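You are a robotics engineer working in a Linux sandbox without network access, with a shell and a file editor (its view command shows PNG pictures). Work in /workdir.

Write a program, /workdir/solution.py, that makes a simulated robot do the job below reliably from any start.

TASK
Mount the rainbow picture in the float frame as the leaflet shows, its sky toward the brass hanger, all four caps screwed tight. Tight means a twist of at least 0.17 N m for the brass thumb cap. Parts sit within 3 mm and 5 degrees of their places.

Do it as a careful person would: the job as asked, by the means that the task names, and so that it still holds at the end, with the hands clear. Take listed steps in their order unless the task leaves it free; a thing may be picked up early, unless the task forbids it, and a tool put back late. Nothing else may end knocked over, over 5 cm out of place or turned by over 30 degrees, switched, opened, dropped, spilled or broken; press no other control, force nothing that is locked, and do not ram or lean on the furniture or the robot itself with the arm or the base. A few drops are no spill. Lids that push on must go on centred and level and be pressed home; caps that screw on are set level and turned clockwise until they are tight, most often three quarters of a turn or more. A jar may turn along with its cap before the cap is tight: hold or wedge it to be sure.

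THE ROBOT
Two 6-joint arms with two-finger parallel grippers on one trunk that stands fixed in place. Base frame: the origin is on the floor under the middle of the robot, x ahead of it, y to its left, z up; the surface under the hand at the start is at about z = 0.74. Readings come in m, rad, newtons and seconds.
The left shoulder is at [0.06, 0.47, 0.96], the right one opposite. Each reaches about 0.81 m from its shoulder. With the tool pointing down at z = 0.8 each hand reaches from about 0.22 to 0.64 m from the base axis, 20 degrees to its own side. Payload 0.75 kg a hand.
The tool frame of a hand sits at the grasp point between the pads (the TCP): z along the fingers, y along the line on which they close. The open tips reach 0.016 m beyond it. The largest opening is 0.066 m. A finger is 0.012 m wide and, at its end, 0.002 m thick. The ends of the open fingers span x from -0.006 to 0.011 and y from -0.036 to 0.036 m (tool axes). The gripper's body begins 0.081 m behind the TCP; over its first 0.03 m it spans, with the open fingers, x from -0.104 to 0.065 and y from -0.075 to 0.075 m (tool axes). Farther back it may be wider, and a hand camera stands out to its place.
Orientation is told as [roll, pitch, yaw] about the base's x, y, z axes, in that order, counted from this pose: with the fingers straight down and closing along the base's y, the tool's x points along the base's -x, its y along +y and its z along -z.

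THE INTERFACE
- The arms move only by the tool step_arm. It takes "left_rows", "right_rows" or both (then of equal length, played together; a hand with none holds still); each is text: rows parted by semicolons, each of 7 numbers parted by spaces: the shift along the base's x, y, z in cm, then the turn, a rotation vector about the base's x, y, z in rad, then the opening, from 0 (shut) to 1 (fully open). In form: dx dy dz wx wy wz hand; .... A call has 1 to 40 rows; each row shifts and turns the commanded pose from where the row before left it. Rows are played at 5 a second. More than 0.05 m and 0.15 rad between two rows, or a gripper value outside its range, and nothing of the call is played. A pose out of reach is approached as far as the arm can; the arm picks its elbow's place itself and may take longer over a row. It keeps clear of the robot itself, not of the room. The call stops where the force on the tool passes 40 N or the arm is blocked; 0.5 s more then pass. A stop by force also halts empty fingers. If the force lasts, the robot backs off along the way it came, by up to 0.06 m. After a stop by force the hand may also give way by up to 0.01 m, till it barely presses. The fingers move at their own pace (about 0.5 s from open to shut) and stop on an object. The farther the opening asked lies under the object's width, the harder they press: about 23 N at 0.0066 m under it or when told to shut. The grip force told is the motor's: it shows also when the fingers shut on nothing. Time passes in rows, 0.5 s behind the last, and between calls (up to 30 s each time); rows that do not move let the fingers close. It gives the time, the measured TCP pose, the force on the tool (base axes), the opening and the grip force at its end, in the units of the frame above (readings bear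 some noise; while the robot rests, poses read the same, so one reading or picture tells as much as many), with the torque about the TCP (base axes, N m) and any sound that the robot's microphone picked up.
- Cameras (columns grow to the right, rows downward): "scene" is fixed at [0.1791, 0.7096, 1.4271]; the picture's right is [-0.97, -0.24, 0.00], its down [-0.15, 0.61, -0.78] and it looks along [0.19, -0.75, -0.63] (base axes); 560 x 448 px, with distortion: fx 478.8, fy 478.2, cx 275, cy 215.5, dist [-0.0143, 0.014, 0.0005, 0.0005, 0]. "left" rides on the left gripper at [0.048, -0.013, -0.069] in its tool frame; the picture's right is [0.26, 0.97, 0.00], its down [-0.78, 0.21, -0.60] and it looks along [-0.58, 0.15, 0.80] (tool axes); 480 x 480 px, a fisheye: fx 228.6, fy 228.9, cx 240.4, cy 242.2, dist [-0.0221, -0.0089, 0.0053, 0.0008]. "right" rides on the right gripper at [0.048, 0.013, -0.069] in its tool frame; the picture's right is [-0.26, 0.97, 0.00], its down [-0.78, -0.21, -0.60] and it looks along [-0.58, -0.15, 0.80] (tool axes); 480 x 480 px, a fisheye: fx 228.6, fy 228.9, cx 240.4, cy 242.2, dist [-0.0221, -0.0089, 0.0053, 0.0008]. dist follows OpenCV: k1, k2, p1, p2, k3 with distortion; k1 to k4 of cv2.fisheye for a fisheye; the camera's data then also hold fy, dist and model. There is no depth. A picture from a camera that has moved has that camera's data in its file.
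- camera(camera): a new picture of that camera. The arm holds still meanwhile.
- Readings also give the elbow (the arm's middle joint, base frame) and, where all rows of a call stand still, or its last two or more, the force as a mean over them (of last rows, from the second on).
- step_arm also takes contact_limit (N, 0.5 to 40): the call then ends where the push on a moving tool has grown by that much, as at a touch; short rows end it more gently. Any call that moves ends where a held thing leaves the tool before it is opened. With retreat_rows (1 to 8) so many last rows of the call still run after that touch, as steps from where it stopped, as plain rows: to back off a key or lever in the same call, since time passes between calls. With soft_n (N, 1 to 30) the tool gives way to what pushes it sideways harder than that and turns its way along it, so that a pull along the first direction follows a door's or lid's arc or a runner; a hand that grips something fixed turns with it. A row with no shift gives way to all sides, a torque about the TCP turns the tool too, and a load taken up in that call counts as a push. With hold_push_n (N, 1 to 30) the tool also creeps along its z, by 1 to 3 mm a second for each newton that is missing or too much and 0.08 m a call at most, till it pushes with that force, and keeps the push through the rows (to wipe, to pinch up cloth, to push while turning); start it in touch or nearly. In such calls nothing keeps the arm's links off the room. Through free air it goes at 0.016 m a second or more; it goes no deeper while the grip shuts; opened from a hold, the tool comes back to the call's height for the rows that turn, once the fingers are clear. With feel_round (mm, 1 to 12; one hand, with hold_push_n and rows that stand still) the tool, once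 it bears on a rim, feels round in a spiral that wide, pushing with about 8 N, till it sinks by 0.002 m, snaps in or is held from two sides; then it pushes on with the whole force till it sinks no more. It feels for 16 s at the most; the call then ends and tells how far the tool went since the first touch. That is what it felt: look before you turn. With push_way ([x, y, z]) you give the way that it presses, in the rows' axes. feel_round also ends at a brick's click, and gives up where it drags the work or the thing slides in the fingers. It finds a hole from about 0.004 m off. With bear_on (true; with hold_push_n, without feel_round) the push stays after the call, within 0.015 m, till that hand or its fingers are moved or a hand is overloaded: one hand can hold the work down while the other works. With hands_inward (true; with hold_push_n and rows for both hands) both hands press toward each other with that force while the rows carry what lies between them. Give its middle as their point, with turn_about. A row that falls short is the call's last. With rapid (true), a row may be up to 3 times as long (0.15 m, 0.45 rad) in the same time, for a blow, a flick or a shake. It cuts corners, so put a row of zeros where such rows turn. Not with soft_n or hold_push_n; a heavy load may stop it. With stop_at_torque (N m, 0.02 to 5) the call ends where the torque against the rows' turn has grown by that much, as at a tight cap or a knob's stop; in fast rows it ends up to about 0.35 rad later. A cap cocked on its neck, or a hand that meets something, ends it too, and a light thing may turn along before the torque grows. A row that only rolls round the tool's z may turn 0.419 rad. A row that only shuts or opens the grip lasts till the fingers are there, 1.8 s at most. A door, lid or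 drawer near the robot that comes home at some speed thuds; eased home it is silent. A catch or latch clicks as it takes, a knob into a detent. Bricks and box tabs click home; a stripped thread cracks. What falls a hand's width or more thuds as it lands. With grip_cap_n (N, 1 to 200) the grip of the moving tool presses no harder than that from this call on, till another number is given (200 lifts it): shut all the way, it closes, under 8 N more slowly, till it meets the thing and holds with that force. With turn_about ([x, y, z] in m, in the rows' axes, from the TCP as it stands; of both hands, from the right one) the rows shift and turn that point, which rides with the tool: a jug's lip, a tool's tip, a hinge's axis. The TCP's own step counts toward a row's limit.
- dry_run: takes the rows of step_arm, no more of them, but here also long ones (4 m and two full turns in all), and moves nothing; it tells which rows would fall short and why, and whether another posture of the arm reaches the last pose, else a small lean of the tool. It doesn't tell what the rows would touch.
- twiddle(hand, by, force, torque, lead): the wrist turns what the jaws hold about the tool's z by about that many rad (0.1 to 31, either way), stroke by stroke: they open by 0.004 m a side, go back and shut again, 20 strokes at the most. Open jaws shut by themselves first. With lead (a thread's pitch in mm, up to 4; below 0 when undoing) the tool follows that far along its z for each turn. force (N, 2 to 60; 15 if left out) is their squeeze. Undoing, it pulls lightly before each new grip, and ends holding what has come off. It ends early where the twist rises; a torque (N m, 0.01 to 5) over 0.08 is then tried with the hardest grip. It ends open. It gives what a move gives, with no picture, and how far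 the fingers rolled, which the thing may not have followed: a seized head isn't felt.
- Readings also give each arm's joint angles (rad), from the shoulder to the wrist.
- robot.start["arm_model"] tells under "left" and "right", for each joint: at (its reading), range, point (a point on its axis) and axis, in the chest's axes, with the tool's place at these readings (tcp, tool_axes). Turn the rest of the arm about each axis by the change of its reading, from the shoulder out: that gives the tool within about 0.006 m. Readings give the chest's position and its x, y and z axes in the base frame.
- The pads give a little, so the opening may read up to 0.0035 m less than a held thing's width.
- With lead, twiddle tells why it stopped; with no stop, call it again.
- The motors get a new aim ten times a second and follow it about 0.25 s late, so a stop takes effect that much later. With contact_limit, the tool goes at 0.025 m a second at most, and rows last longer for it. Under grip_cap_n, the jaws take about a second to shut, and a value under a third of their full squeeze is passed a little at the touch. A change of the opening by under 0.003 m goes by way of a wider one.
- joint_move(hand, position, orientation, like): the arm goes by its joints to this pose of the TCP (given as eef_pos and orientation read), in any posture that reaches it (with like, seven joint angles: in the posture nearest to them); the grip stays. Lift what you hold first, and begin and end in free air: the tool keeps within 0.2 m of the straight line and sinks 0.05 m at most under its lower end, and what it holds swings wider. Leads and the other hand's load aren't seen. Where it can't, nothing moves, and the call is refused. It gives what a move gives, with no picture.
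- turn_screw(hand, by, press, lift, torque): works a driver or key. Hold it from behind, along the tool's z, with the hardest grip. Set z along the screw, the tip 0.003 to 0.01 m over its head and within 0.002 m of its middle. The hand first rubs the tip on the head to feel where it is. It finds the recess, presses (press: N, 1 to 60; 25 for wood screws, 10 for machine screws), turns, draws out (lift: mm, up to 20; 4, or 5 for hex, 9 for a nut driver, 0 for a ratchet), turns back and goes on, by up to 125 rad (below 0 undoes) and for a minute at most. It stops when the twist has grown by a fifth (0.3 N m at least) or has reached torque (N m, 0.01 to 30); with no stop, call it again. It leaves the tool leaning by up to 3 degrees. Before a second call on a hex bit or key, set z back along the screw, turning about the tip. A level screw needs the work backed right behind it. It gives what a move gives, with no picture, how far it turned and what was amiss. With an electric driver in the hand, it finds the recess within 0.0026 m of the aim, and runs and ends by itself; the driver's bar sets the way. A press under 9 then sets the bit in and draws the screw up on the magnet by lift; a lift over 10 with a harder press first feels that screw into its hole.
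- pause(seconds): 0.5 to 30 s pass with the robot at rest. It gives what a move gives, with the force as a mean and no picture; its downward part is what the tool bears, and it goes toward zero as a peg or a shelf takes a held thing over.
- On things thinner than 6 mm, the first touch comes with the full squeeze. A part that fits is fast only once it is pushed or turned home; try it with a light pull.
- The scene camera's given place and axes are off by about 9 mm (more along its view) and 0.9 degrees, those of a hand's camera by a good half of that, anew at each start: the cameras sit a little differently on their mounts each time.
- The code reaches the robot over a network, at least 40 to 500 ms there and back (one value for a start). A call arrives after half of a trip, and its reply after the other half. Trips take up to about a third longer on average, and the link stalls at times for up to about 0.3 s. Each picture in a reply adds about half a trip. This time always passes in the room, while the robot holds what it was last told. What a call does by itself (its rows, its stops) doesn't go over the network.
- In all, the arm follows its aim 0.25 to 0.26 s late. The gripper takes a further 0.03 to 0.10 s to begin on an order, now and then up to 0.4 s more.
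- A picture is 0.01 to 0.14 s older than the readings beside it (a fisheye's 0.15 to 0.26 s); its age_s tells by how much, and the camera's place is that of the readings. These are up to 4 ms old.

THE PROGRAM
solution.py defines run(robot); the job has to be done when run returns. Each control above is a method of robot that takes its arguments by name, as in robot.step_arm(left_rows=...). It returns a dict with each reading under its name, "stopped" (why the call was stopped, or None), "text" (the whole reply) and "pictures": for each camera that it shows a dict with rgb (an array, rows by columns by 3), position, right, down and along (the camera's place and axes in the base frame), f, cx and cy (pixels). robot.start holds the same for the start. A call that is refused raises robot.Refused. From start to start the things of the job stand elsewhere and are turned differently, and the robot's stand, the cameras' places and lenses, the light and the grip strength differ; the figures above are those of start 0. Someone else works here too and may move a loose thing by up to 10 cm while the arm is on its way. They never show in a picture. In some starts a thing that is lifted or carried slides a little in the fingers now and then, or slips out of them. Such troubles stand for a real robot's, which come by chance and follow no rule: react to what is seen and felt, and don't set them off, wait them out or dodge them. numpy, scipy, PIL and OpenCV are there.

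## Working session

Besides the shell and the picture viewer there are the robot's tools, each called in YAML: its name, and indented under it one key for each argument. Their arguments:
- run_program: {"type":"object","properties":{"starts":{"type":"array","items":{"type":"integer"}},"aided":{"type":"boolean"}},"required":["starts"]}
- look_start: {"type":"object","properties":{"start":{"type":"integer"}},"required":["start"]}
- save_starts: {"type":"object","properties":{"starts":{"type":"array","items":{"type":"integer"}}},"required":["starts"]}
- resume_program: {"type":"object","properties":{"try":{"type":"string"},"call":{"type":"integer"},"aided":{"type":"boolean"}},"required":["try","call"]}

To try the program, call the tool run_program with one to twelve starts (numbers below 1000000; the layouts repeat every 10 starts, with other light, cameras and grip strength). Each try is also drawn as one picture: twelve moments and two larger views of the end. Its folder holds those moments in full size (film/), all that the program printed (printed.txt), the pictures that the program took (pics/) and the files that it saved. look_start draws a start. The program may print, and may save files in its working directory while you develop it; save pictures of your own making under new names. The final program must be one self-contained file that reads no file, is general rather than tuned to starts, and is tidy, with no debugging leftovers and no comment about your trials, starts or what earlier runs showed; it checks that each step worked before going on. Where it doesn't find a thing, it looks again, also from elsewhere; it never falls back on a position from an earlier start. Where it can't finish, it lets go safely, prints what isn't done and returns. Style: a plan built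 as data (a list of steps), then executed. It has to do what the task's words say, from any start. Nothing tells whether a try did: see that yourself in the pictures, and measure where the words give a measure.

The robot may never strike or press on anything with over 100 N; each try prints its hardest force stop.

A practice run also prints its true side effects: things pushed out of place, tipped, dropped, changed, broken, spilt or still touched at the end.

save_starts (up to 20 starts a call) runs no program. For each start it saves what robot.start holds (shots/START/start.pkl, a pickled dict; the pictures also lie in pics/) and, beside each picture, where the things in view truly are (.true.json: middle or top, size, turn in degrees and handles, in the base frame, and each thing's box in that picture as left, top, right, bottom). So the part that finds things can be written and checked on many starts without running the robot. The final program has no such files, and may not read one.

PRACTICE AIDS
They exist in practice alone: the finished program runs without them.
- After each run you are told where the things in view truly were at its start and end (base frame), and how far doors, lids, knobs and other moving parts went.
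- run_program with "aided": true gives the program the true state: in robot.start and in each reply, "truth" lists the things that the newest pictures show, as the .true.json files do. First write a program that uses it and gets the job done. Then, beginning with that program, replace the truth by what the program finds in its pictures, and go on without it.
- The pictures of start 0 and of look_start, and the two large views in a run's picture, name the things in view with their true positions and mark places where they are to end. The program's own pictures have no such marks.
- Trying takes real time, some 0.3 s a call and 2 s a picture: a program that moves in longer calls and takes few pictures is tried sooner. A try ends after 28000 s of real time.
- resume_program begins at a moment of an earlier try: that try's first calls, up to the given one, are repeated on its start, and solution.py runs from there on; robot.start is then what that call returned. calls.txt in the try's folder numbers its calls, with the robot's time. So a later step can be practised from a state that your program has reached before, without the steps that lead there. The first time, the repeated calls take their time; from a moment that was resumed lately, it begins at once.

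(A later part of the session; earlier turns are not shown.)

```bash
cd /workdir && cat src/00_head* src/10_geom* src/30_things*
```

```text
"""Mounts the rainbow picture in the float frame: picture, four spacers, pane, four caps.

The arms' readings are too rough for 1 mm fits, so every hand picture is placed by the edges of
the board and the frame, and every part is steered by what the pictures show.
"""
import collections
import contextlib
import functools
import itertools

import cv2
import numpy as np
from scipy import ndimage
from scipy.spatial.transform import Rotation


# ---------------------------------------------------------------- poses and kinematics

X, Y, Z = np.eye(3)
HANDS = ("left", "right")
SIDE = {"left": -1.0, "right": 1.0}
DOWN, UPEND = np.diag([-1.0, 1.0, -1.0]), np.diag([-1.0, 1.0, -1.0, 1.0])
UPPER_ARM, ARM_BEND, FOREARM, HAND_LENGTH = 0.30585, 0.19595, 0.3, 0.1998


def turn(vector):
    """The rotation matrix of a rotation vector."""
    return cv2.Rodrigues(np.asarray(vector, float))[0]


def turn_vector(matrix):
    return Rotation.from_matrix(matrix).as_rotvec()


def unit(v):
    return v / (np.linalg.norm(v, axis=-1, keepdims=True) + 1e-12)


def wrap(angle):
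    return (angle + np.pi) % (2 * np.pi) - np.pi


def heading(angle):
    return np.array([np.cos(angle), np.sin(angle), 0.0])


def bearing(v):
    return np.arctan2(v[1], v[0])


def pose(place=(0, 0, 0), axes=None):
    T = np.eye(4)
    T[:3, 3] = place
    if axes is not None:
        T[:3, :3] = axes
    return T


def inverse(T):
    return pose(-T[:3, :3].T @ T[:3, 3], T[:3, :3].T)


def carry(T, points):
    return np.asarray(points, float) @ T[:3, :3].T + T[:3, 3]


def shifted(T, shift):
    return pose(T[:3, 3] + shift, T[:3, :3])


def nudged(T, step):
    """T shifted by step[:3] and turned about its own origin by step[3:]."""
    return pose(T[:3, 3] + step[:3], turn(step[3:]) @ T[:3, :3])


def turned_about(T, point, vector):
    return pose(point, turn(vector)) @ shifted(T, -point)


def gap(A, B):
    """The step that nudges A into B."""
    return np.r_[B[:3, 3] - A[:3, 3], turn_vector(B[:3, :3] @ A[:3, :3].T)]


def shoulder(hand):
    return np.array([0.06, -0.47 * SIDE[hand], 0.96])


def chain(hand, q):
    """The tool's pose, and each joint's axis and a point on it."""
    s, root = SIDE[hand], shoulder(hand)
    waist = turn(Z * s * q[0])
    elbow = root + waist @ turn(Y * (q[1] + ARM_BEND))[:, 2] * UPPER_ARM
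    fore = waist @ turn(Y * (q[1] + q[2]))
    wrist = elbow + fore[:, 2] * FOREARM
    rolled = fore @ turn(Z * s * q[3])
    tool = rolled @ turn(Y * q[4]) @ turn(Z * s * q[5])
    axes = np.array([s * Z, waist[:, 1], waist[:, 1], s * fore[:, 2], rolled[:, 1], s * tool[:, 2]])
    points = np.array([root, root, elbow, wrist, wrist, wrist])
    return pose(wrist + tool[:, 2] * HAND_LENGTH, tool), axes, points


def forward(hand, q):
    return chain(hand, q)[0]


def jacobian(hand, q):
    T, axes, points = chain(hand, q)
    return np.vstack([np.cross(axes, T[:3, 3] - points).T, axes.T])


def backward(hand, T, near=None):
    """The joint angles for a tool pose (of the two wrist postures the one next to near), or None."""
    s = SIDE[hand]
    w = T[:3, 3] - T[:3, 2] * HAND_LENGTH - shoulder(hand)
    cosine = (w @ w - UPPER_ARM ** 2 - FOREARM ** 2) / (2 * UPPER_ARM * FOREARM)
    if cosine > 1.01:
        return None
    bend, swing = np.arccos(np.clip(cosine, -1, 1)), bearing(w)
    lean = np.arctan2(np.hypot(w[0], w[1]), w[2])
    lean -= np.arctan2(FOREARM * np.sin(bend), UPPER_ARM + FOREARM * np.cos(bend))
    M = (turn(Z * swing) @ turn(Y * (lean + bend))).T @ T[:3, :3]
    q = np.array([s * swing, lean - ARM_BEND, bend + ARM_BEND, s * np.arctan2(M[1, 2], M[0, 2]),
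                  np.arccos(np.clip(M[2, 2], -1, 1)), s * np.arctan2(M[2, 1], -M[2, 0])])
    if near is not None:
        flipped = np.r_[q[:3], wrap(q[3] + np.pi), -q[4], wrap(q[5] + np.pi)]
        if np.abs(flipped - near).sum() < np.abs(q - near).sum():
            return flipped
    return q



# ---------------------------------------------------------------- the kit
# Kit axes: the origin lies on the table under the frame's place on the board, x toward the hanger, z up.

TABLE_HEIGHT = 0.74
BOARD_HALF, BOARD_TOP, BOARD_PLACE = np.array([0.1593, 0.3994, 0.0]), 0.009, np.array([-0.01, 0.0, 0.0])
BACK_HALF, BACK_TOP = np.array([0.0898, 0.1145, 0.0]), 0.0222
HANGER = np.array([[0.075, -0.016, BOARD_TOP], [0.115, 0.016, 0.026]])
PLATE_HALF, PLATE_THICK = np.array([0.075, 0.1, 0.0]), 0.004
PICTURE_HALF = np.array([0.0557, 0.0697, 0.0])
REST_PLACES = np.array([[-0.07, 0.27, 0.033], [-0.07, -0.27, 0.033]])
STUD_TOP, STUD_RADIUS, HOLE_RADIUS = 0.0587, 0.0028, 0.0039
STUDS = np.array([[x, y, 0.0] for x in (0.06, -0.06) for y in (0.085, -0.085)])


def outline_marks(half, low, high, eye, spacing, **style):
    """The outline of a slab: a side's lower edge where the side faces the eye, else its upper one."""
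    rows = []
    for normal, along in ((X, Y), (-X, Y), (Y, X), (-Y, X)):
        middle, run = normal * half, along * half * 0.97
        middle = middle + Z * (low if (eye - middle) @ normal > 0 else high)
        rows.append(line_marks(middle - run, middle + run, normal, spacing, **style))
    return np.vstack(rows)


def flank_marks(foot, radius, low, high, eye, spacing, **style):
    """The two straight sides of an upright cylinder's outline."""
    toward = (eye - foot) * (1, 1, 0)
    share = min(radius / (np.linalg.norm(toward) + 1e-9), 0.99)
    rows = []
    for sign in (1, -1):
        normal = unit(toward) * share + sign * np.cross(Z, unit(toward)) * np.sqrt(1 - share ** 2)
        side = foot + normal * radius
        rows.append(line_marks(side + Z * low, side + Z * high, normal, spacing, **style))
    return np.vstack(rows)


def box_distance(points, low, high):
    """Signed distances from the box between these two corners."""
    beyond = np.maximum(low - points, points - high)
    return np.linalg.norm(np.maximum(beyond, 0), axis=-1) + np.minimum(beyond.max(-1), 0)


def post_distance(points, radius, low, high):
    """Signed distances from a cylinder round the z axis."""
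    flat = np.stack([np.hypot(points[..., 0], points[..., 1]), points[..., 2]], -1)
    return box_distance(flat, np.array([-radius, low]), np.array([radius, high]))


def sliding(shift, spin=0.0):
    """The slack of something that lies on a level surface."""
    return slack((shift, shift, 0), (0, 0, spin))


class Slab(Rigid):
    """Something flat. play is how far it may have slid since it was last seen."""
    half, low, high, play = None, 0.0, 0.0, 0.0006

    def bounds(self):
        return Z * self.low - self.half, Z * self.high + self.half

    def distance(self, points):
        return box_distance(self.local(points), *self.bounds())

    def hides(self, eye, points):
        eye, points = self.local(eye), self.local(points)
        low, high = self.bounds()
        rim = np.array([0.0015, 0.0015, 0.0])
        a, b = ((corner - eye) / (points - eye + 1e-12) for corner in (low - rim, high + rim))
        enters, leaves = np.minimum(a, b).max(-1), np.maximum(a, b).min(-1)
        return (enters < leaves) & (enters < 0.98) & (leaves > 0)

    def spans(self, points, margin=0.0):
        return (np.abs(self.local(points)[..., :2]) < self.half[:2] + margin).all(-1)


class Board(Slab):
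    half, high = BOARD_HALF, BOARD_TOP

    def marks(self, eye):
        return outline_marks(self.half, self.low, self.high, eye, 0.01, tint=WARM)


class Rests(Slab):
    """The pair of bars that a plate is laid out on."""
    half, low = np.array([0.042, 0.057, 0.0]), -0.024


class Back(Slab):
    """The frame's back with its studs, and what has been mounted on it."""
    half, low, high = BACK_HALF, BOARD_TOP, BACK_TOP

    def __init__(self, T):
        super().__init__(T)
        self.mounted = {}

    def mount(self, thing):
        self.mounted[thing] = inverse(self.T) @ thing.T

    def marks(self, eye):
        panels = [carry_marks(T, thing.marks(carry(inverse(T), eye), holes=False))
                  for thing, T in self.mounted.items() if isinstance(thing, Panel)]
        return np.vstack([outline_marks(self.half, self.low, self.high, eye, 0.005, tint=DARK), *panels])

    def stud(self, index, height=STUD_TOP):
        return carry(self.T, STUDS[index] + Z * height)

    def on_stud(self, kind, index):
        """The part of this kind that is on the stud, or None."""
        return next((thing for thing, T in self.mounted.items()
                     if isinstance(thing, kind) and np.linalg.norm((T[:3, 3] - STUDS[index])[:2]) < thing.radius), None)

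    def distance(self, points):
        local = self.local(points)
        studs = post_distance(np.abs(local) - STUDS[0], STUD_RADIUS, 0, STUD_TOP)
        return np.min([super().distance(points), studs, box_distance(local, *HANGER)], axis=0)


class Plate(Slab):
    """A plate with four holes and its origin in the middle of its underside.

    That ends at the height seat; the hands then have to stay over the height stack.
    """
    half, high = PLATE_HALF, PLATE_THICK


class Panel(Plate):
    name, seat, stack = "picture", BACK_TOP, 0.026

    def marks(self, eye, holes=True):
        rings = [ring_marks(hole + Z * PLATE_THICK, HOLE_RADIUS, 8, tint=NO_BLUE)
                 for hole in STUDS if holes and np.linalg.norm(hole - eye) < 0.2]
        return np.vstack([outline_marks(self.half, 0.0038, 0.0038, eye, 0.006, tint=WHITE),
                          outline_marks(PICTURE_HALF, 0.0044, 0.0044, eye, 0.006, tint=GEMS, weight=0.6), *rings])


class Pane(Plate):
    name, seat, stack = "pane", 0.0442, 0.068

    def marks(self, eye):
        return outline_marks(self.half - (0.0005, 0.0004, 0), 0.0022, 0.0022, eye, 0.005, tint=GREEN, kind=RIDGE)

    def hides(self, eye, points):
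        return np.zeros(points.shape[:-1], bool)


class Part(Rigid):
    """A small round part with its origin in its middle and z along its axis.

    It is lowered by entry over a stud's top, and comes to the height rest when it is let go.
    When it lies on its side, its axis rises by the angle rake.
    """
    radius = height = chamfer = None

    @property
    def axis(self):
        return self.T[:3, 2]

    @property
    def lying(self):
        return abs(self.axis[2]) < 0.7

    def distance(self, points):
        return post_distance(self.local(points), self.radius, -self.height / 2, self.height / 2)

    def skin(self):
        rings = [ring_marks(Z * self.height * level, self.radius, 12) for level in (-0.4, 0.0, 0.4)]
        return carry(self.T, np.vstack([np.zeros(3), *np.vstack(rings)[:, :3]]))

    def marks(self, eye):
        face = Z * np.copysign(self.height / 2, eye[2])
        inset, sight = face - unit(face) * self.chamfer, unit(eye - face)
        rim = ring_marks(face, self.radius - self.chamfer, 20, kind=ANY)
        near, far = (ring_marks(end, self.radius, 20, kind=ANY) for end in (inset, -inset))
        facing, endwise = rim[:, 6:9] @ sight, sight @ unit(face)
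        if endwise < 0.45:
            rows = [rim[facing < -0.2], ring_marks(-face, self.radius - self.chamfer, 20, kind=ANY)[facing > 0.2]]
        else:
            rows = [rim, near[(facing < 0) & (self.chamfer > 0.001)], far[facing > (self.chamfer < 0.001) * 0.2]]
        if facing.max() > 0.25:
            ends = 0.9 * abs(inset[2])
            rows.append(flank_marks(np.zeros(3), self.radius, -ends, ends, eye, 0.0025 / facing.max(), kind=ANY))
        if endwise > 0.3 and self.bore(face[2]):
            rows.append(ring_marks(face, self.bore(face[2]), 10, tint=DARK))
        return np.vstack(rows)


class Spacer(Part):
    name, radius, height, chamfer = "spacer", 0.009, 0.018, 0.0004
    entry, rest, rake = 0.01, 0.0352, 0.0

    @staticmethod
    def bore(end):
        return 0.0039


class Cap(Part):
    name, radius, height, chamfer = "cap", 0.0119, 0.015, 0.0018
    entry, rest, rake = 0.007, 0.0604, 0.087
    seat, thread, turned = 0.0557, 8 * np.pi, 0.0

    @staticmethod
    def bore(end):
        return 0.0035 * (end < 0)


class Kit:
    """Where everything is believed to be."""

    def __init__(self):
        self.board, self.back = Board(pose(BOARD_PLACE)), Back(pose())
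        self.rests = [Rests(pose(place)) for place in REST_PLACES]
        self.known, self.plates, self.parts, self.reserved = {}, [], [], []

    def landmarks(self):
        return [self.board, self.back, *self.plates]

    def screens(self):
        """What may hide an edge."""
        return [self.back, *self.plates, *self.rests]

    def obstacles(self):
        for thing, T in self.back.mounted.items():
            thing.T = self.back.T @ T
        return [self.board, self.back, *self.rests, *self.plates, *self.parts, *self.back.mounted, *self.reserved]

    def clearance(self, points, but=()):
        """Each point's distance from the table and the things on it."""
        return np.min([points[..., 2], *(thing.distance(points) for thing in self.obstacles() if thing not in but)], axis=0)

    def missing(self):
        """The kinds of small part of which fewer than four are known."""
        things = [*self.parts, *self.back.mounted]
        return [kind for kind in (Spacer, Cap) if sum(isinstance(thing, kind) for thing in things) < len(STUDS)]

    def floor(self, points):
        """The height of what a small part at each point stands on."""
        slabs = [thing for thing in self.obstacles() if isinstance(thing, (Board, Back, Plate))]
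        return np.max([slab.spans(points) * (slab.place[2] + slab.high) for slab in slabs], axis=0)


def trespass(points):
    """How far points stray from the room over the board, outside which other things may stand."""
    x, y, z = np.moveaxis(points - BOARD_PLACE, -1, 0)
    beyond, beside = x - BOARD_HALF[0], np.abs(y) - BOARD_HALF[1]
    return np.maximum(0, np.max([beyond - 0.035 - 0.45 * z, np.minimum(beside - 0.025, 0.085 - z), beside - 0.17], axis=0))
```

```bash
cd /workdir && cat src/40_arm* src/50_rig*
```

```text
# ---------------------------------------------------------------- the arms

FULL_WIDTH, TIP, LONGEST_ROW = 0.066, 0.016, (0.049, 0.148)
MOUNTS = {"left": pose([0.0476, -0.0127, -0.069], turn([-0.544, -0.418, 1.2645])),
          "right": pose([0.0476, 0.0127, -0.069], turn([-0.449, -0.5825, 1.7593]))}
DEAD_BAND, DEAD_BAND_PER_SAG = np.array([4.3, 3.5, 2.2, 0.6, 0.8, 4.0]) * 1e-3, 0.47
ROBOT_STAND = np.array([[-1.0, -1.0, 0.0], [0.17, 1.0, 0.84]])
JOINTS_LOW = np.array([-2.9, -0.7, 0.55, -2.9, 0.22, -2.95])
JOINTS_HIGH = np.array([2.9, 1.215, 2.75, 2.9, 2.15, 2.95])
FINGER_BLADE = np.array([[-2.4, 0, 16], [7.3, 0, 16], [-2.4, 2, 16], [7.3, 2, 16], [13.7, 16, -16], [-14, 16, -16],
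                         [-28, 7, -55], [20, 7, -55], [16, 30, -55], [-28, 30, -55]]) * 1e-3
FINGER_HEEL = np.array([[x, y, z] for x in (-22, 16)
                        for y, z in ((16, -17), (27, -22), (31, -30), (33, -62), (8, -62))]) * 1e-3

# A finger's cross-sections: z, least x, greatest x, thickness.
FINGER_SECTIONS = np.array([[-80, -28, 20, 33], [-55, -28, 20, 33], [-30, -20, 16, 31], [-22, -17, 15, 27],
                            [-16, -14, 13.7, 16], [16, -3, 8, 2.3]]) * 1e-3
# Opposite corners of the gripper's rail, side block, camera and wrist.
HAND_BOXES = np.array([[[-28, -75, -105], [24, 75, -81]], [[-104, -28, -135], [-28, 28, -92]],
                       [[24, -30, -100], [65, 30, -66]], [[-32, -32, -225], [32, 32, -105]]]) * 1e-3


def finger_solids(width):
    return [(solid + Y * width / 2) * (1, sign, 1) for sign in (1, -1) for solid in (FINGER_BLADE, FINGER_HEEL)]


def lattice(low, high, spacing):
    """Points on the faces of a box, no farther apart than spacing."""
    runs = [np.linspace(a, b, int(np.ceil((b - a) / spacing)) + 1) for a, b in zip(low, high)]
    points = np.array(list(itertools.product(*runs)))
    return points[((points == low) | (points == high)).any(1)]


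@functools.cache
def hand_points(width):
    """Points on the skin of a hand, in tool axes."""
    finger = []
    for z in TIP + 0.008 - np.geomspace(0.008, 0.1, 16):
        low, high, thick = (np.interp(z, FINGER_SECTIONS[:, 0], column) for column in FINGER_SECTIONS.T[1:])
        finger += [(x, y + width / 2, z) for x, y in lattice((low, 0), (high, thick), 0.01)]
    return np.vstack([finger, np.multiply(finger, (1, -1, 1)), *(lattice(*box, 0.02) for box in HAND_BOXES)])


def gravity_levers(hand, q):
    """The lever of the hand's weight about each joint, and that of the elbow's weight."""
    T, axes, points = chain(hand, q)
    return [(np.cross(weight - points, -Z) * axes).sum(1) for weight in (T[:3, 3] - 0.1 * T[:3, 2], points[2])]


class Fingers(Rigid):
    """The fingers' outline as their own camera sees it, in tool axes."""

    def __init__(self, width):
        super().__init__(np.eye(4))
        self.width = width

    def marks(self, eye):
        edges = (((5.2, 0, 16), (-0.3, 0, 16), (0, -1, 1), 0.001),
                 ((-3.2, 0.22, 13.8), (-18.9, 4.56, -30), (-1, -1, 0), 0.002),
                 ((7.65, 2.9, 14.1), (13.35, 15.0, -14.1), (1, 1, 0), 0.0015))
        return np.vstack([line_marks(*((np.array(end) * 1e-3 + Y * self.width / 2) * (1, sign, 1) for end in (a, b)),
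                                     np.multiply(outward, (1, sign, 1)), spacing, tint=DARK, weight=3.0)
                          for sign in (1, -1) for a, b, outward, spacing in edges])


class Arm:
    """One arm, with a Kalman filter for what parts its readings from its true pose in kit axes.

    The errors: the base's pose (6), joint offsets (6), sag of four joints, the camera's mount (6).
    """
    PRIOR = np.r_[0.02, 0.02, 0.006, 0.004, 0.004, 0.06,
                  0.01, 0.01, 0.012, 0.04, 0.04, 0.04, [0.006] * 4, [0.005] * 3, [0.005] * 3]
    UNMODELLED = np.r_[[0.0008] * 3, [0.004] * 3]

    def __init__(self, hand):
        self.hand = hand
        self.base = pose(-Z * TABLE_HEIGHT)
        self.errors = np.zeros(len(self.PRIOR))
        self.doubt = np.diag(self.PRIOR ** 2)
        self.reading = self.aim = self.width = self.force = self.torque = None
        self.drift = np.zeros(6)
        self.opening = FULL_WIDTH
        self.mount_known = False
        self.load = self.hold = None

    def read(self, reply):
        get = lambda name: np.array(reply[f"{self.hand}_{name}"], float)
        told = pose(get("eef_pos"), Rotation.from_euler("xyz", get("orientation")).as_matrix() @ DOWN)
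        angles = np.delete(get("joint angles"), 2)
        solved = backward(self.hand, told, angles)
        self.reading = angles if solved is None or np.abs(solved - angles).max() > 0.02 else solved
        self.width, self.force, self.torque = float(get("gripper_width")), get("wrist_force"), get("ft_torque")

    def offsets(self, q, errors):
        levers = gravity_levers(self.hand, q)[0][1:5] / (0.5, 0.3, 0.1, 0.1)
        return errors[6:12] + np.r_[0, errors[12:16] * levers, 0]

    def stand(self, errors):
        return pose(errors[:3], turn(errors[3:6])) @ self.base

    def tool(self, q, errors=None):
        errors = self.errors if errors is None else errors
        return self.stand(errors) @ forward(self.hand, q + self.offsets(q, errors))

    def mount(self, errors=None):
        return nudged(MOUNTS[self.hand], (self.errors if errors is None else errors)[16:])

    @property
    def T(self):
        """Where the tool is meant to be."""
        return self.tool(self.aim)

    @property
    def actual(self):
        return self.tool(self.reading)

    @property
    def root(self):
        return carry(self.stand(self.errors), shoulder(self.hand))

    def solids(self):
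        """The corners of convex solids round the hand and the forearm, in kit axes."""
        boxes = [np.array(list(itertools.product(*box.T))) for box in HAND_BOXES]
        cube = np.array(list(itertools.product((-0.03, 0.03), repeat=3)))
        elbow, wrist = carry(self.stand(self.errors), chain(self.hand, self.reading)[2][2:4])
        return [carry(self.actual, solid) for solid in finger_solids(self.width) + boxes] + [np.vstack([elbow + cube, wrist + cube])]

    def stand_clearance(self, points):
        return box_distance(carry(inverse(self.stand(self.errors)), points), *ROBOT_STAND)

    def joints(self, T, near=None):
        q = backward(self.hand, inverse(self.stand(self.errors)) @ T, near)
        return None if q is None else q - self.offsets(q - self.offsets(q, self.errors), self.errors)

    def room(self, T):
        """How far (rad) the joints stay from their limits at this pose; below 0 it is out of reach."""
        q = self.joints(T)
        return -1.0 if q is None else min((q - JOINTS_LOW).min(), (JOINTS_HIGH - q).min())

    def calibrate_mount(self, view):
        """Finds the camera's true place on the hand from the fingers in its picture."""
        fingers = Fingers(self.width)
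        view.T, view.slack = MOUNTS[self.hand], slack(0.005, 0.005)
        fit = Fit([view], [fingers], reaches=(30, 10, 4, 2), guesses=200)
        self.mount_known = fit.support(fingers) > 0.6
        if self.mount_known:
            self.errors[16:] = gap(MOUNTS[self.hand], view.T)
            self.doubt[16:, 16:] = fit.spread(view)

    def predict(self, q):
        """The camera's pose at these readings, its slopes by the errors, and its covariance."""
        camera = lambda errors: self.tool(q, errors) @ self.mount(errors)
        T = camera(self.errors)
        slopes = np.column_stack([gap(T, camera(self.errors + e * 1e-4)) * 1e4 for e in np.eye(len(self.errors))])
        return T, slopes, slopes @ self.doubt @ slopes.T + np.diag(self.UNMODELLED ** 2)

    def learn(self, slopes, before, step, after):
        gain = self.doubt @ slopes.T @ np.linalg.inv(before)
        self.errors = self.errors + gain @ step
        self.doubt = self.doubt - gain @ (before - after) @ gain.T
        self.doubt[:12, :12] += np.diag(np.r_[[1e-4] * 6, [3e-4] * 6] ** 2)

    def settle(self, q):
        """Takes in that the arm has come to rest at q in free air; half of a small miss is chance."""
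        miss = np.linalg.norm(gap(forward(self.hand, q), forward(self.hand, self.aim)) * np.repeat((1.0, 0.08), 3))
        self.aim = self.aim + (q - self.aim) * np.interp(miss, (0.002, 0.006), (0.55, 1.0))

    def command(self):
        """The pose to ask for, so that the soft joints stop at the aim despite weight and friction."""
        hand, elbow = gravity_levers(self.hand, self.aim)
        sag = hand * (0, 0.027, 0.035, 0.07, 0.07, 0) + elbow * (0, 0.038, 0, 0, 0, 0)
        return forward(self.hand, self.aim - sag + (DEAD_BAND + DEAD_BAND_PER_SAG * np.abs(sag)) * self.drift)

    def rows(self, path, openings):
        """The rows that lead along a joint path."""
        rows, last = [], self.command()
        for q, opening in zip(path, openings):
            self.drift = np.clip(self.drift + (q - self.aim) / 0.0006, -1, 1)
            self.aim, self.opening = q, opening
            step = gap(last, self.command())
            step /= max(1.0, *np.linalg.norm(step.reshape(2, 3), axis=1) / LONGEST_ROW)
            last = nudged(last, step)
            rows.append(" ".join(f"{v:.5f}" for v in (*step[:3] * 100, *step[3:], opening / FULL_WIDTH)))
        return ";".join(rows)


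# ---------------------------------------------------------------- moving and looking

FAST, SLOW, CREEP = 0.036, 0.014, 0.005
ROW_TURN = 0.115
TRAVEL_HEIGHT = 0.095
PARKED = np.array([0.3, -0.15, 1.95, 0.0, 1.35, 0.0])
CLEAR_SIGHT = unit(np.array([-0.2, 0.0, 1.0]))


class Trouble(Exception):
    """A step did not work out."""


def aim_axes(yaw, lean=0.0):
    """Tool axes: jaws level and across yaw; with lean above 0 the tips point along yaw, camera below."""
    return turn(Z * yaw) @ turn(-Y * lean) @ DOWN


def aloft(T):
    """The tool pose, raised till the whole hand clears everything on the board."""
    return shifted(T, Z * max(0.0, TRAVEL_HEIGHT - carry(T, hand_points(FULL_WIDTH))[:, 2].min()))


def eased(length):
    """Shares of a way, one a row, for a way that takes this many rows at full pace."""
    full = int(np.ceil(length - 0.2))
    paces = np.array([1.0] if length < 0.5 else [0.6] + [1.0] * (full - 1) + [0.45, 0.15])
    return np.cumsum(paces) / paces.sum()


def paced(arm, path, pace):
    """A joint path from the arm's aim on, cut anew into rows of at most this pace."""
    path = np.vstack([arm.aim, *path])
    poses = [forward(arm.hand, q) for q in path]
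    steps = np.array([gap(a, b) for a, b in zip(poses, poses[1:])])
    lengths = np.max([np.linalg.norm(steps[:, :3], axis=1) / pace, np.abs(np.diff(path, axis=0)).max(1) / 0.16,
                      np.linalg.norm(steps[:, 3:], axis=1) / min(ROW_TURN, pace * 8)], axis=0)
    ends = np.r_[0, np.cumsum(lengths + 1e-9)]
    return np.column_stack([np.interp(eased(ends[-1]) * ends[-1], ends, joint) for joint in path.T])


def straight(arm, goals, start=None):
    """The joint path that leads straight through these tool poses."""
    path = [arm.aim if start is None else start]
    for here, goal in zip([arm.tool(path[0]), *goals], goals):
        step = gap(here, goal)
        count = 1 + int(max(np.linalg.norm(step[:3]) / 0.012, np.linalg.norm(step[3:]) / 0.08))
        for share in np.arange(1, count + 1) / count:
            path.append(arm.joints(nudged(here, step * share), path[-1]))
            if path[-1] is None:
                raise Trouble("a pose is out of reach")
    return path[1:]


class Rig:
    """The robot, and what it knows of the kit."""

    def __init__(self, robot):
        self.robot, self.kit, self.surveys = robot, Kit(), itertools.count()
        self.arms = [Arm(hand) for hand in HANDS]
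        self.note(robot.start)
        for arm in self.arms:
            arm.aim = arm.reading

    def other(self, arm):
        return self.arms[arm is self.arms[0]]

    def note(self, reply):
        for arm in self.arms:
            arm.read(reply)
        return reply

    def play(self, paths, openings=None, **options):
        """Plays joint paths together. Returns False where the robot stopped on the way."""
        count = max(map(len, paths.values()))
        paths = {arm: np.pad(path, ((0, count - len(path)), (0, 0)), "edge") for arm, path in paths.items()}
        openings = {arm: np.broadcast_to(arm.opening if openings is None else openings, count) for arm in paths}
        for part in np.array_split(np.arange(count), -(-count // 40)):
            rows = {f"{arm.hand}_rows": arm.rows(path[part], openings[arm][part]) for arm, path in paths.items()}
            reply = self.note(self.robot.step_arm(**rows, **options))
            if reply["stopped"] or "out of reach" in reply["text"]:
                for arm in paths:
                    arm.aim, arm.drift = arm.reading, np.zeros(6)
                return False
        return True

    def move(self, arm, *goals, pace=SLOW, opening=None, **options):
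        return self.play({arm: paced(arm, straight(arm, goals), pace)}, opening, **options)

    def follow(self, arm, stages):
        """Plays one row for each pair of a tool pose and an opening."""
        return self.play({arm: [straight(arm, [T])[-1] for T, _ in stages]}, [opening for _, opening in stages])

    def descend(self, arm, goal):
        """Goes to a pose nearby, always from above, so that the joints' friction acts alike each time."""
        over = shifted(goal, Z * 0.008)
        last = [straight(arm, [shifted(goal, Z * height)])[-1] for height in (0.004, 0.0012, 0.0)]
        return self.play({arm: np.vstack([paced(arm, straight(arm, [over]), SLOW), last])})

    def grip(self, arm, opening):
        return self.play({arm: [arm.aim]}, opening)

    def travel(self, arm, goal, opening=None):
        """Goes to a pose in free air: up, over everything on the board by the joints, and down."""
        if arm.load and opening is not None:
            raise Trouble(f"the {arm.hand} hand is not free")
        path = straight(arm, [aloft(arm.T)])
        end = arm.joints(aloft(goal))
        if end is None:
            raise Trouble("a pose is out of reach")
        over = [aloft(arm.tool(q)) for q in np.linspace(path[-1], end, 25)[1:]]
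        path = paced(arm, path + straight(arm, [*over, goal], path[-1]), FAST)
        risen = np.maximum.accumulate([arm.tool(q)[2, 3] > TRAVEL_HEIGHT - 0.01 for q in path])
        if not self.play({arm: path}, None if opening is None else np.where(risen, opening, arm.opening)):
            raise Trouble(f"the {arm.hand} arm was held up on its way")
        arm.settle(arm.reading)

    def park(self, arm):
        if np.abs(arm.aim - PARKED).max() > 0.1:
            self.travel(arm, arm.tool(PARKED))

    def clear_way(self, arm):
        self.park(self.other(arm))

    def nearest(self, point):
        return min(self.arms, key=lambda arm: np.linalg.norm(point - arm.root))

    def vantage(self, arm, point, distance, twist=0.0, lean=0.0, slant=0.0):
        """A pose for a picture of the point, leaning away from the shoulder as far as the reach needs."""
        radial = bearing(point - arm.root)
        for tilt in np.arange(lean, 1.4, 0.08):
            axes = turn(np.cross(heading(radial), Z) * tilt) @ aim_axes(radial + twist, slant)
            T = aloft(pose(point - axes @ (arm.mount()[:3, 3] + CLEAR_SIGHT * distance), axes))
            if arm.room(T) > 0.05 and trespass(carry(T, hand_points(FULL_WIDTH))).max() < 0.015:
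                return T
        raise Trouble("a place cannot be looked at")

    def frame_view(self, arm, picture):
        """Gives a new picture its expected pose and masks the robot in it."""
        view = View(picture)
        q = backward(arm.hand, view.T @ inverse(MOUNTS[arm.hand]), arm.reading)
        view.joints = arm.reading if q is None else q
        if not arm.mount_known:
            arm.calibrate_mount(view)
        view.T = arm.mount()
        for solid in finger_solids(arm.width):
            view.cover(solid, 3)
        view.free[int(view.project([-0.02, 0.0, -0.06])[1]):] = False
        view.T = arm.tool(view.joints) @ view.T
        for solid in self.other(arm).solids():
            view.cover(solid, 3)
        return view

    def locate(self, arm, view, screens=()):
        """Places the view by the kit's edges; what lies loose on the board may have slid a little."""
        expected, slopes, doubt = arm.predict(view.joints)
        view.T, view.slack = expected, np.linalg.cholesky(doubt)
        loose = {thing: thing.T for thing in self.kit.landmarks()[1:]}
        for thing in loose:
            thing.slack = sliding(thing.play, 5 * thing.play)
        rough = np.sqrt(doubt.diagonal()[3:].max()) > 0.008
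        shaken = max(thing.play for thing in loose) > 0.002
        search = ((40, 12, 5, 3), 300) if rough else ((24, 10, 5, 3), 100) if shaken else ((12, 5, 3), 30)
        view.fit = fit = Fit([view], self.kit.landmarks(), [*self.kit.screens(), *screens], *search)
        view.placed = fit.support(view) > 0.25
        if view.placed:
            arm.learn(slopes, doubt, gap(expected, view.T), fit.spread(view))
        else:
            view.T = expected
        for thing, T in loose.items():
            if view.placed and fit.support(thing) > 0.4:
                thing.play = np.hypot(Slab.play, np.sqrt(fit.spread(thing)[:3, :3].max()))
            else:
                thing.T = T
        for mover in (view, *loose):
            mover.slack = slack()
        view.tool = view.T @ inverse(arm.mount())
        return view

    def peek(self, arm, screens=()):
        """A new, placed picture from this hand."""
        picture = self.robot.camera(camera=arm.hand)["pictures"][arm.hand]
        return self.locate(arm, self.frame_view(arm, picture), screens)

    def look(self, arm, screens=()):
        """The same for a hand in free air, which learns from it where it has come to rest."""
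        view = self.peek(arm, screens)
        seen = arm.joints(view.tool, arm.reading)
        arm.settle(arm.reading if seen is None else seen)
        return view

    def look_at(self, arm, point, distance, *posture):
        self.travel(arm, self.vantage(arm, point, distance, *posture), FULL_WIDTH)
        return self.look(arm)
```

```bash
cd /workdir && cat src/60_find* src/62_parts*
```

```text
# ---------------------------------------------------------------- finding things

# What each hand looks at on its own side: x, y, the camera's distance, its twist and its lean.
SURVEY = ((-0.1, 0.16, 0.26, -0.7, -0.1), (0.15, 0.04, 0.22, -0.4, 0.2), (0.13, 0.18, 0.2, 0.3, 0.15),
          (0.12, 0.35, 0.2, 1.2, 0.0), (-0.08, 0.38, 0.19, -0.9, -0.2), (-0.12, 0.27, 0.21, 0.4, 0.0))
# Where a hand goes when it does not see the frame: its first joint, and its roll.
LOOKOUTS = ((0.7, 0.6), (0.3, 0.0), (1.0, 1.2), (0.6, -0.6))
WRIST_ERROR = 0.1


def frame_guesses(view):
    """Kit poses, in the view's axes, at which a dark rectangle lies on something light."""
    across = np.linspace(-0.7, 0.7, 4)
    inside = np.array([(x, y, 0) for x in across for y in across]) * BACK_HALF
    around = [normal * (BACK_HALF + 0.032) + along * BACK_HALF * share
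              for normal, along in ((X, Y), (-X, Y), (Y, X), (-Y, X)) for share in across]
    places = np.array(list(itertools.product(np.arange(0.25, 0.7, 0.012), np.arange(-0.35, 0.35, 0.012), [0.0])))
    guesses = []
    for yaw in np.linspace(-0.6, 0.6, 11):
        pixels = view.project(places[:, None] + np.vstack([inside, around]) @ turn(Z * yaw).T + Z * BACK_TOP)
        light = np.ma.masked_array(np.log(view.colours(pixels)[..., 1] + 12), ~view.shows(pixels))
        inner, sides = light[:, :16], light[:, 16:].reshape(-1, 4, 4).mean(2)
        contrast = (sides - inner.mean(1)[:, None]).filled(0.25).clip(max=1.0)
        scores = (contrast.mean(1) + contrast.min(1) - inner.std(1)).filled(-9) - 0.3 * abs(yaw)
        guesses += [(scores[k], places[k], yaw) for k in np.argsort(-scores)[:40]]
    distinct = []
    for _, place, yaw in sorted(guesses, key=lambda guess: -guess[0]):
        if len(distinct) < 4 and all(np.linalg.norm(place - T[:3, 3]) > 0.04 for T in distinct):
            distinct.append(pose(place, turn(Z * yaw)))
    return distinct


def spot_frame(rig, arm, picture):
    """How well the board and the frame show in this picture, and the kit's pose in base axes."""
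    view, kit = rig.frame_view(arm, picture), rig.kit
    camera, results = view.T, []
    for guess in frame_guesses(view):
        view.T, view.slack = inverse(guess) @ camera, slack(0.012, 0.05)
        kit.back.T, kit.back.slack = pose(), sliding(0.004, 0.02)
        fit = Fit([view], [kit.board, kit.back], [kit.back], (36, 12, 5, 3), 200)
        yaw = gap(view.T, camera)[5]
        level = turn(Z * (yaw - np.clip(yaw, -WRIST_ERROR, WRIST_ERROR)))
        place = (camera[:3, 3] - level @ view.place) * (1, 1, 0)
        shown = min(fit.tally(thing)[0] / (fit.tally(thing)[1] + 30) for thing in (kit.board, kit.back))
        results.append((shown, pose(place + Z * TABLE_HEIGHT, level)))
    kit.back.T = pose()
    return max(results, key=lambda result: result[0])


def find_frame(rig):
    """Sets up the kit's axes from the first pictures, or from further ones."""
    results = [spot_frame(rig, arm, rig.robot.start["pictures"][arm.hand]) for arm in rig.arms]
    for (swing, roll), arm in itertools.product(LOOKOUTS, rig.arms):
        if max(shown for shown, _ in results) > 0.4:
            break
        rig.clear_way(arm)
        rig.travel(arm, arm.tool(np.array([swing, 0.1, 1.5, 0.0, 1.45, roll])))
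        results.append(spot_frame(rig, arm, rig.robot.camera(camera=arm.hand)["pictures"][arm.hand]))
    shown, place = max(results, key=lambda result: result[0])
    if shown < 0.3:
        raise Trouble("the frame was not found")
    rig.kit.back.play = 0.004
    for arm in rig.arms:
        arm.base = inverse(place)
    spot_plates(rig.kit, [rig.locate(arm, rig.frame_view(arm, rig.robot.start["pictures"][arm.hand])) for arm in rig.arms])


def fit_plate(kit, plate, views, guesses, doubt):
    """Sets the plate to the best fit near one of the guesses. Returns how well it shows there."""
    results = []
    for guess in guesses:
        plate.T, plate.slack = guess, doubt
        found, sought = Fit(views, [plate], kit.screens(), (28, 10, 5, 3), 100).tally(plate)
        results.append((found / (sought + 15), plate.T))
    shown, plate.T = max(results, key=lambda result: result[0])
    plate.slack = slack()
    return shown


def spot_plates(kit, views):
    """Looks on the rests for the plates that are not known yet."""
    for kind in (Panel, Pane):
        if kind not in kit.known:
            plate = kind(pose())
            if fit_plate(kit, plate, views, [rests.T for rests in kit.rests], sliding(0.01, 0.05)) > 0.45:
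                plate.play = 0.002
                kit.known[kind] = plate
                kit.plates.append(plate)


def survey(rig):
    """Pictures of the whole work place; each survey looks from elsewhere."""
    views, variant = [], next(rig.surveys)
    for arm in rig.arms:
        rig.clear_way(arm)
        side = SIDE[arm.hand]
        for x, y, distance, twist, lean in SURVEY:
            point = np.array([x, -side * y, BOARD_TOP]) + heading(2.4 * variant) * 0.04 * (variant > 0)
            with contextlib.suppress(Trouble):
                views.append(rig.look_at(arm, point, distance, side * twist * (-1) ** variant, lean))
                spot_plates(rig.kit, views[-1:])
    return [view for view in views if view.placed]


CELL = 0.0015
WORK_PLACE = np.array([[-0.2, -0.51], [0.28, 0.51]])


def open_to(kit, view, points):
    """Which of the points this view shows."""
    shown = view.shows(view.project(points))
    for screen in kit.screens():
        shown[shown] = ~screen.hides(view.place, points[shown])
    return shown


def spot_scores(kit, views, points):
    """For a level grid of points, how much the views show a small ring or a lone busy patch round each."""
    edges = busy = weight = np.zeros(points.shape[:2])
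    for view in views:
        sight = view.place - points
        distance = np.linalg.norm(sight, axis=2)
        steepness = sight[..., 2] / distance
        share = open_to(kit, view, points) * (steepness > 0.45) * (0.2 * steepness / distance) ** 2
        seen = grain(view.colours(view.project(points)), 0.04)
        edges, busy, weight = edges + share * seen, busy + share * np.abs(seen), weight + share
    steps = np.arange(-16, 17) * CELL
    offsets = steps + 1j * steps[:, None]
    band = lambda radius, width=CELL: np.exp(-0.5 * ((np.abs(offsets) - radius) / width) ** 2)
    mean = lambda field, kernel: sum(cv2.filter2D(np.float32(part(field) / (weight + 0.05)), -1, part(kernel))
                                     for part in (np.real, np.imag)) / np.abs(kernel).sum()
    rings = [mean(edges, ring * np.exp(2j * np.angle(offsets)))
             for ring in (band(HOLE_RADIUS) + band(Spacer.radius), band(Cap.radius - Cap.chamfer / 2))]
    disc = 1.0 * (np.abs(offsets) < Cap.radius)
    return np.max(rings, axis=0) + mean(busy, disc) - mean(busy, band(0.02, 0.002))


def likely_spots(kit, views, area, count):
    """The places in the area that most look as if a small part were there."""
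    grid = np.dstack(np.meshgrid(*(np.arange(*span, CELL) for span in area.T), 0.0))
    floors, spots = kit.floor(grid).round(3), []
    for floor in np.unique(floors):
        score = spot_scores(kit, views, grid + Z * (floor + 0.014))
        peaks = (score == ndimage.maximum_filter(score, 19)) & (score > 0.25) & ndimage.maximum_filter(floors == floor, 13)
        spots += zip(score[peaks], grid[peaks])
    return [spot for _, spot in sorted(spots, key=lambda spot: -spot[0])[:count]]


def likeness(kit, views, part, shifts=np.zeros((1, 3))):
    """From 0 to 1, for each shift of the part: how well the edges in the views run along its outline."""
    agreement = []
    for view in views:
        _, points, _, normals = visible_marks(view, part, kit.screens())
        pixels = np.rint(view.project(points[:, None] + shifts)).astype(int).clip(0, min(view.free.shape) - 1)
        agreement.append((view.grain[pixels[..., 1], pixels[..., 0]] * (normals @ (1, -1j))[:, None] ** 2).real)
    agreement = np.vstack(agreement)
    return agreement.sum(0) / (len(agreement) + 8)


def colours_at(kit, views, points):
    """The logs of the colours that the views show at the points."""
    return np.log(8 + np.vstack([view.colours(view.project(points[None]))[0][open_to(kit, view, points)] for view in views]))


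def refit(kit, views, part, reach):
    """Slides the part, by up to reach, to where it shows best. Returns how well that is, from 0 to 1."""
    steps = np.linspace(-reach, reach, 21)
    shifts = np.array([(x, y, 0) for x in steps for y in steps])
    scores = likeness(kit, views, part, shifts) - 0.05 * (shifts ** 2).sum(1) / reach ** 2
    part.T, part.slack = shifted(part.T, shifts[scores.argmax()]), sliding(0.001, 0.12 * part.lying)
    fit = Fit(views, [part], kit.screens(), (3, 2))
    part.slack = slack()
    return (fit.support(part) + likeness(kit, views, part)[0]) / 2


def plausible(kit, views, part):
    """Whether the part has the right colour, rests on something and is inside nothing."""
    inner = part.place + 0.6 * (part.skin() - part.place)
    warmth = colours_at(kit, views, inner) @ WARM
    foot = part.place[2] - (part.radius if part.lying else part.height / 2)
    return (len(warmth) > 0 and (np.quantile(warmth, 0.7) > 0.74) == isinstance(part, Cap)
            and abs(kit.floor(part.place) - foot) < 0.001 and kit.clearance(part.skin()).min() > -0.002)


def examine(kit, views, spot, kinds):
    """The standing or lying part that best explains what the views show at the spot, or None."""
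    spot = spot * (1, 1, 0)
    top = spot + Z * (kit.floor(spot) + 0.014)
    views = [view for view in views if open_to(kit, view, top[None])[0]]
    views = sorted(views, key=lambda view: np.linalg.norm((view.place - top) * (1.5, 1.5, 1)))[:3]
    floors = {kit.floor(spot + heading(angle) * 0.012) for angle in np.arange(4) * np.pi / 2}
    best = None
    for yaw in (None, *np.arange(8) * np.pi / 8) if views else ():
        for kind, floor in itertools.product(kinds, floors):
            part = kind(pose(spot + Z * (floor + kind.height / 2)) if yaw is None else
                        pose(spot + Z * (floor + kind.radius), turn(Z * yaw) @ turn(Y * np.pi / 2)))
            part.shown = refit(kit, views, part, 0.012) - 0.15 * (floor > BOARD_TOP)
            if (best is None or part.shown > best.shown) and plausible(kit, views, part):
                best = part
        if best and best.shown > 0.62:
            break
    return best


def hollowness(kit, views, part, end):
    """How much darker than its rim the middle of one end face is, in each view that faces it."""
    face = Z * end * part.height / 2
    points = carry(part.T, np.vstack([face, ring_marks(face, 0.0075, 8)[:, :3]]))
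    facing = [view for view in views if unit(view.place - part.place) @ part.axis * end > 0.35 and open_to(kit, view, points).all()]
    lights = [colours_at(kit, [view], points) @ LIGHT for view in facing]
    return [np.quantile(light[1:], 0.3) - light[0] for light in lights]


def inspect(rig, guess):
    """Looks at a guessed part from several sides. Returns the part that is there, or None."""
    kit, arm, views = rig.kit, rig.nearest(guess.place), []
    rig.clear_way(arm)
    endwise = bearing(guess.axis) - bearing(guess.place - arm.root) if guess.lying else np.pi / 2
    for twist in sorted(sorted(wrap(endwise + np.arange(4) * np.pi / 2), key=abs)[:3]):
        with contextlib.suppress(Trouble):
            views.append(rig.look_at(arm, guess.place, 0.15, twist, 0.0, 0.4))
    views = [view for view in views if view.placed] or views
    part = examine(kit, views, guess.place, [type(guess)])
    if part is None or part.shown < 0.42:
        return None
    if sum(end * (depth - 0.2) for end in (1, -1) for depth in hollowness(kit, views, part, end)) > 0:
        part.T = part.T @ UPEND
    return part


def collect(rig, views, area=WORK_PLACE):
    """Adds the parts that the views show in the area to the kit; unclear ones get a closer look."""
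    kit = rig.kit
    new = lambda point: all(np.linalg.norm((point - part.place)[:2]) > 0.017 for part in kit.parts)
    guesses = [examine(kit, views, spot, kit.missing()) for spot in likely_spots(kit, views, area, 30) if new(spot)]
    for guess in sorted(filter(None, guesses), key=lambda guess: -guess.shown):
        if guess.shown > 0.3 and type(guess) in kit.missing() and new(guess.place):
            part = guess if guess.shown > 0.64 and isinstance(guess, Spacer) and not guess.lying else inspect(rig, guess)
            if part and new(part.place):
                kit.parts.append(part)


def take_stock(rig, needed=None):
    """Looks, each time from elsewhere, till everything is found, or else a thing of the needed kind."""
    kit = rig.kit
    at_hand = lambda: any(type(thing) is needed for thing in kit.parts + kit.plates)
    for _ in range(4):
        if at_hand() or len(kit.known) == 2 and not kit.missing():
            break
        collect(rig, survey(rig))
    if needed and not at_hand():
        raise Trouble(f"no {needed.name} was found")


def shows_at(rig, arm, part, goal):
    """Whether two close pictures show the part at the pose that goal() gives."""
    views = [rig.look_at(arm, goal()[:3, 3], 0.14, twist, 0.0, 0.3) for twist in (-0.7, 0.7)]
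    part.T = goal()
    return refit(rig.kit, views, part, 0.003) > 0.42


def search_near(rig, part, point):
    """Looks for a part that has gone from this point: on a stud close by, round about, and then everywhere."""
    arm, back = rig.nearest(point), rig.kit.back
    rig.clear_way(arm)
    for index in range(len(STUDS)):
        seat = lambda: pose(back.stud(index, part.rest))
        close = np.linalg.norm((back.stud(index) - point)[:2]) < 0.015
        if close and not back.on_stud(type(part), index) and shows_at(rig, arm, part, seat):
            return back.mount(part)
    point = np.r_[np.clip(point[:2], *WORK_PLACE * 0.8), BOARD_TOP]
    views = [rig.look_at(arm, point, 0.24, twist) for twist in (-1.3, 0.0, 1.3)]
    collect(rig, views, np.clip(point[:2] + [[-0.15], [0.15]], *WORK_PLACE))
    take_stock(rig)
```

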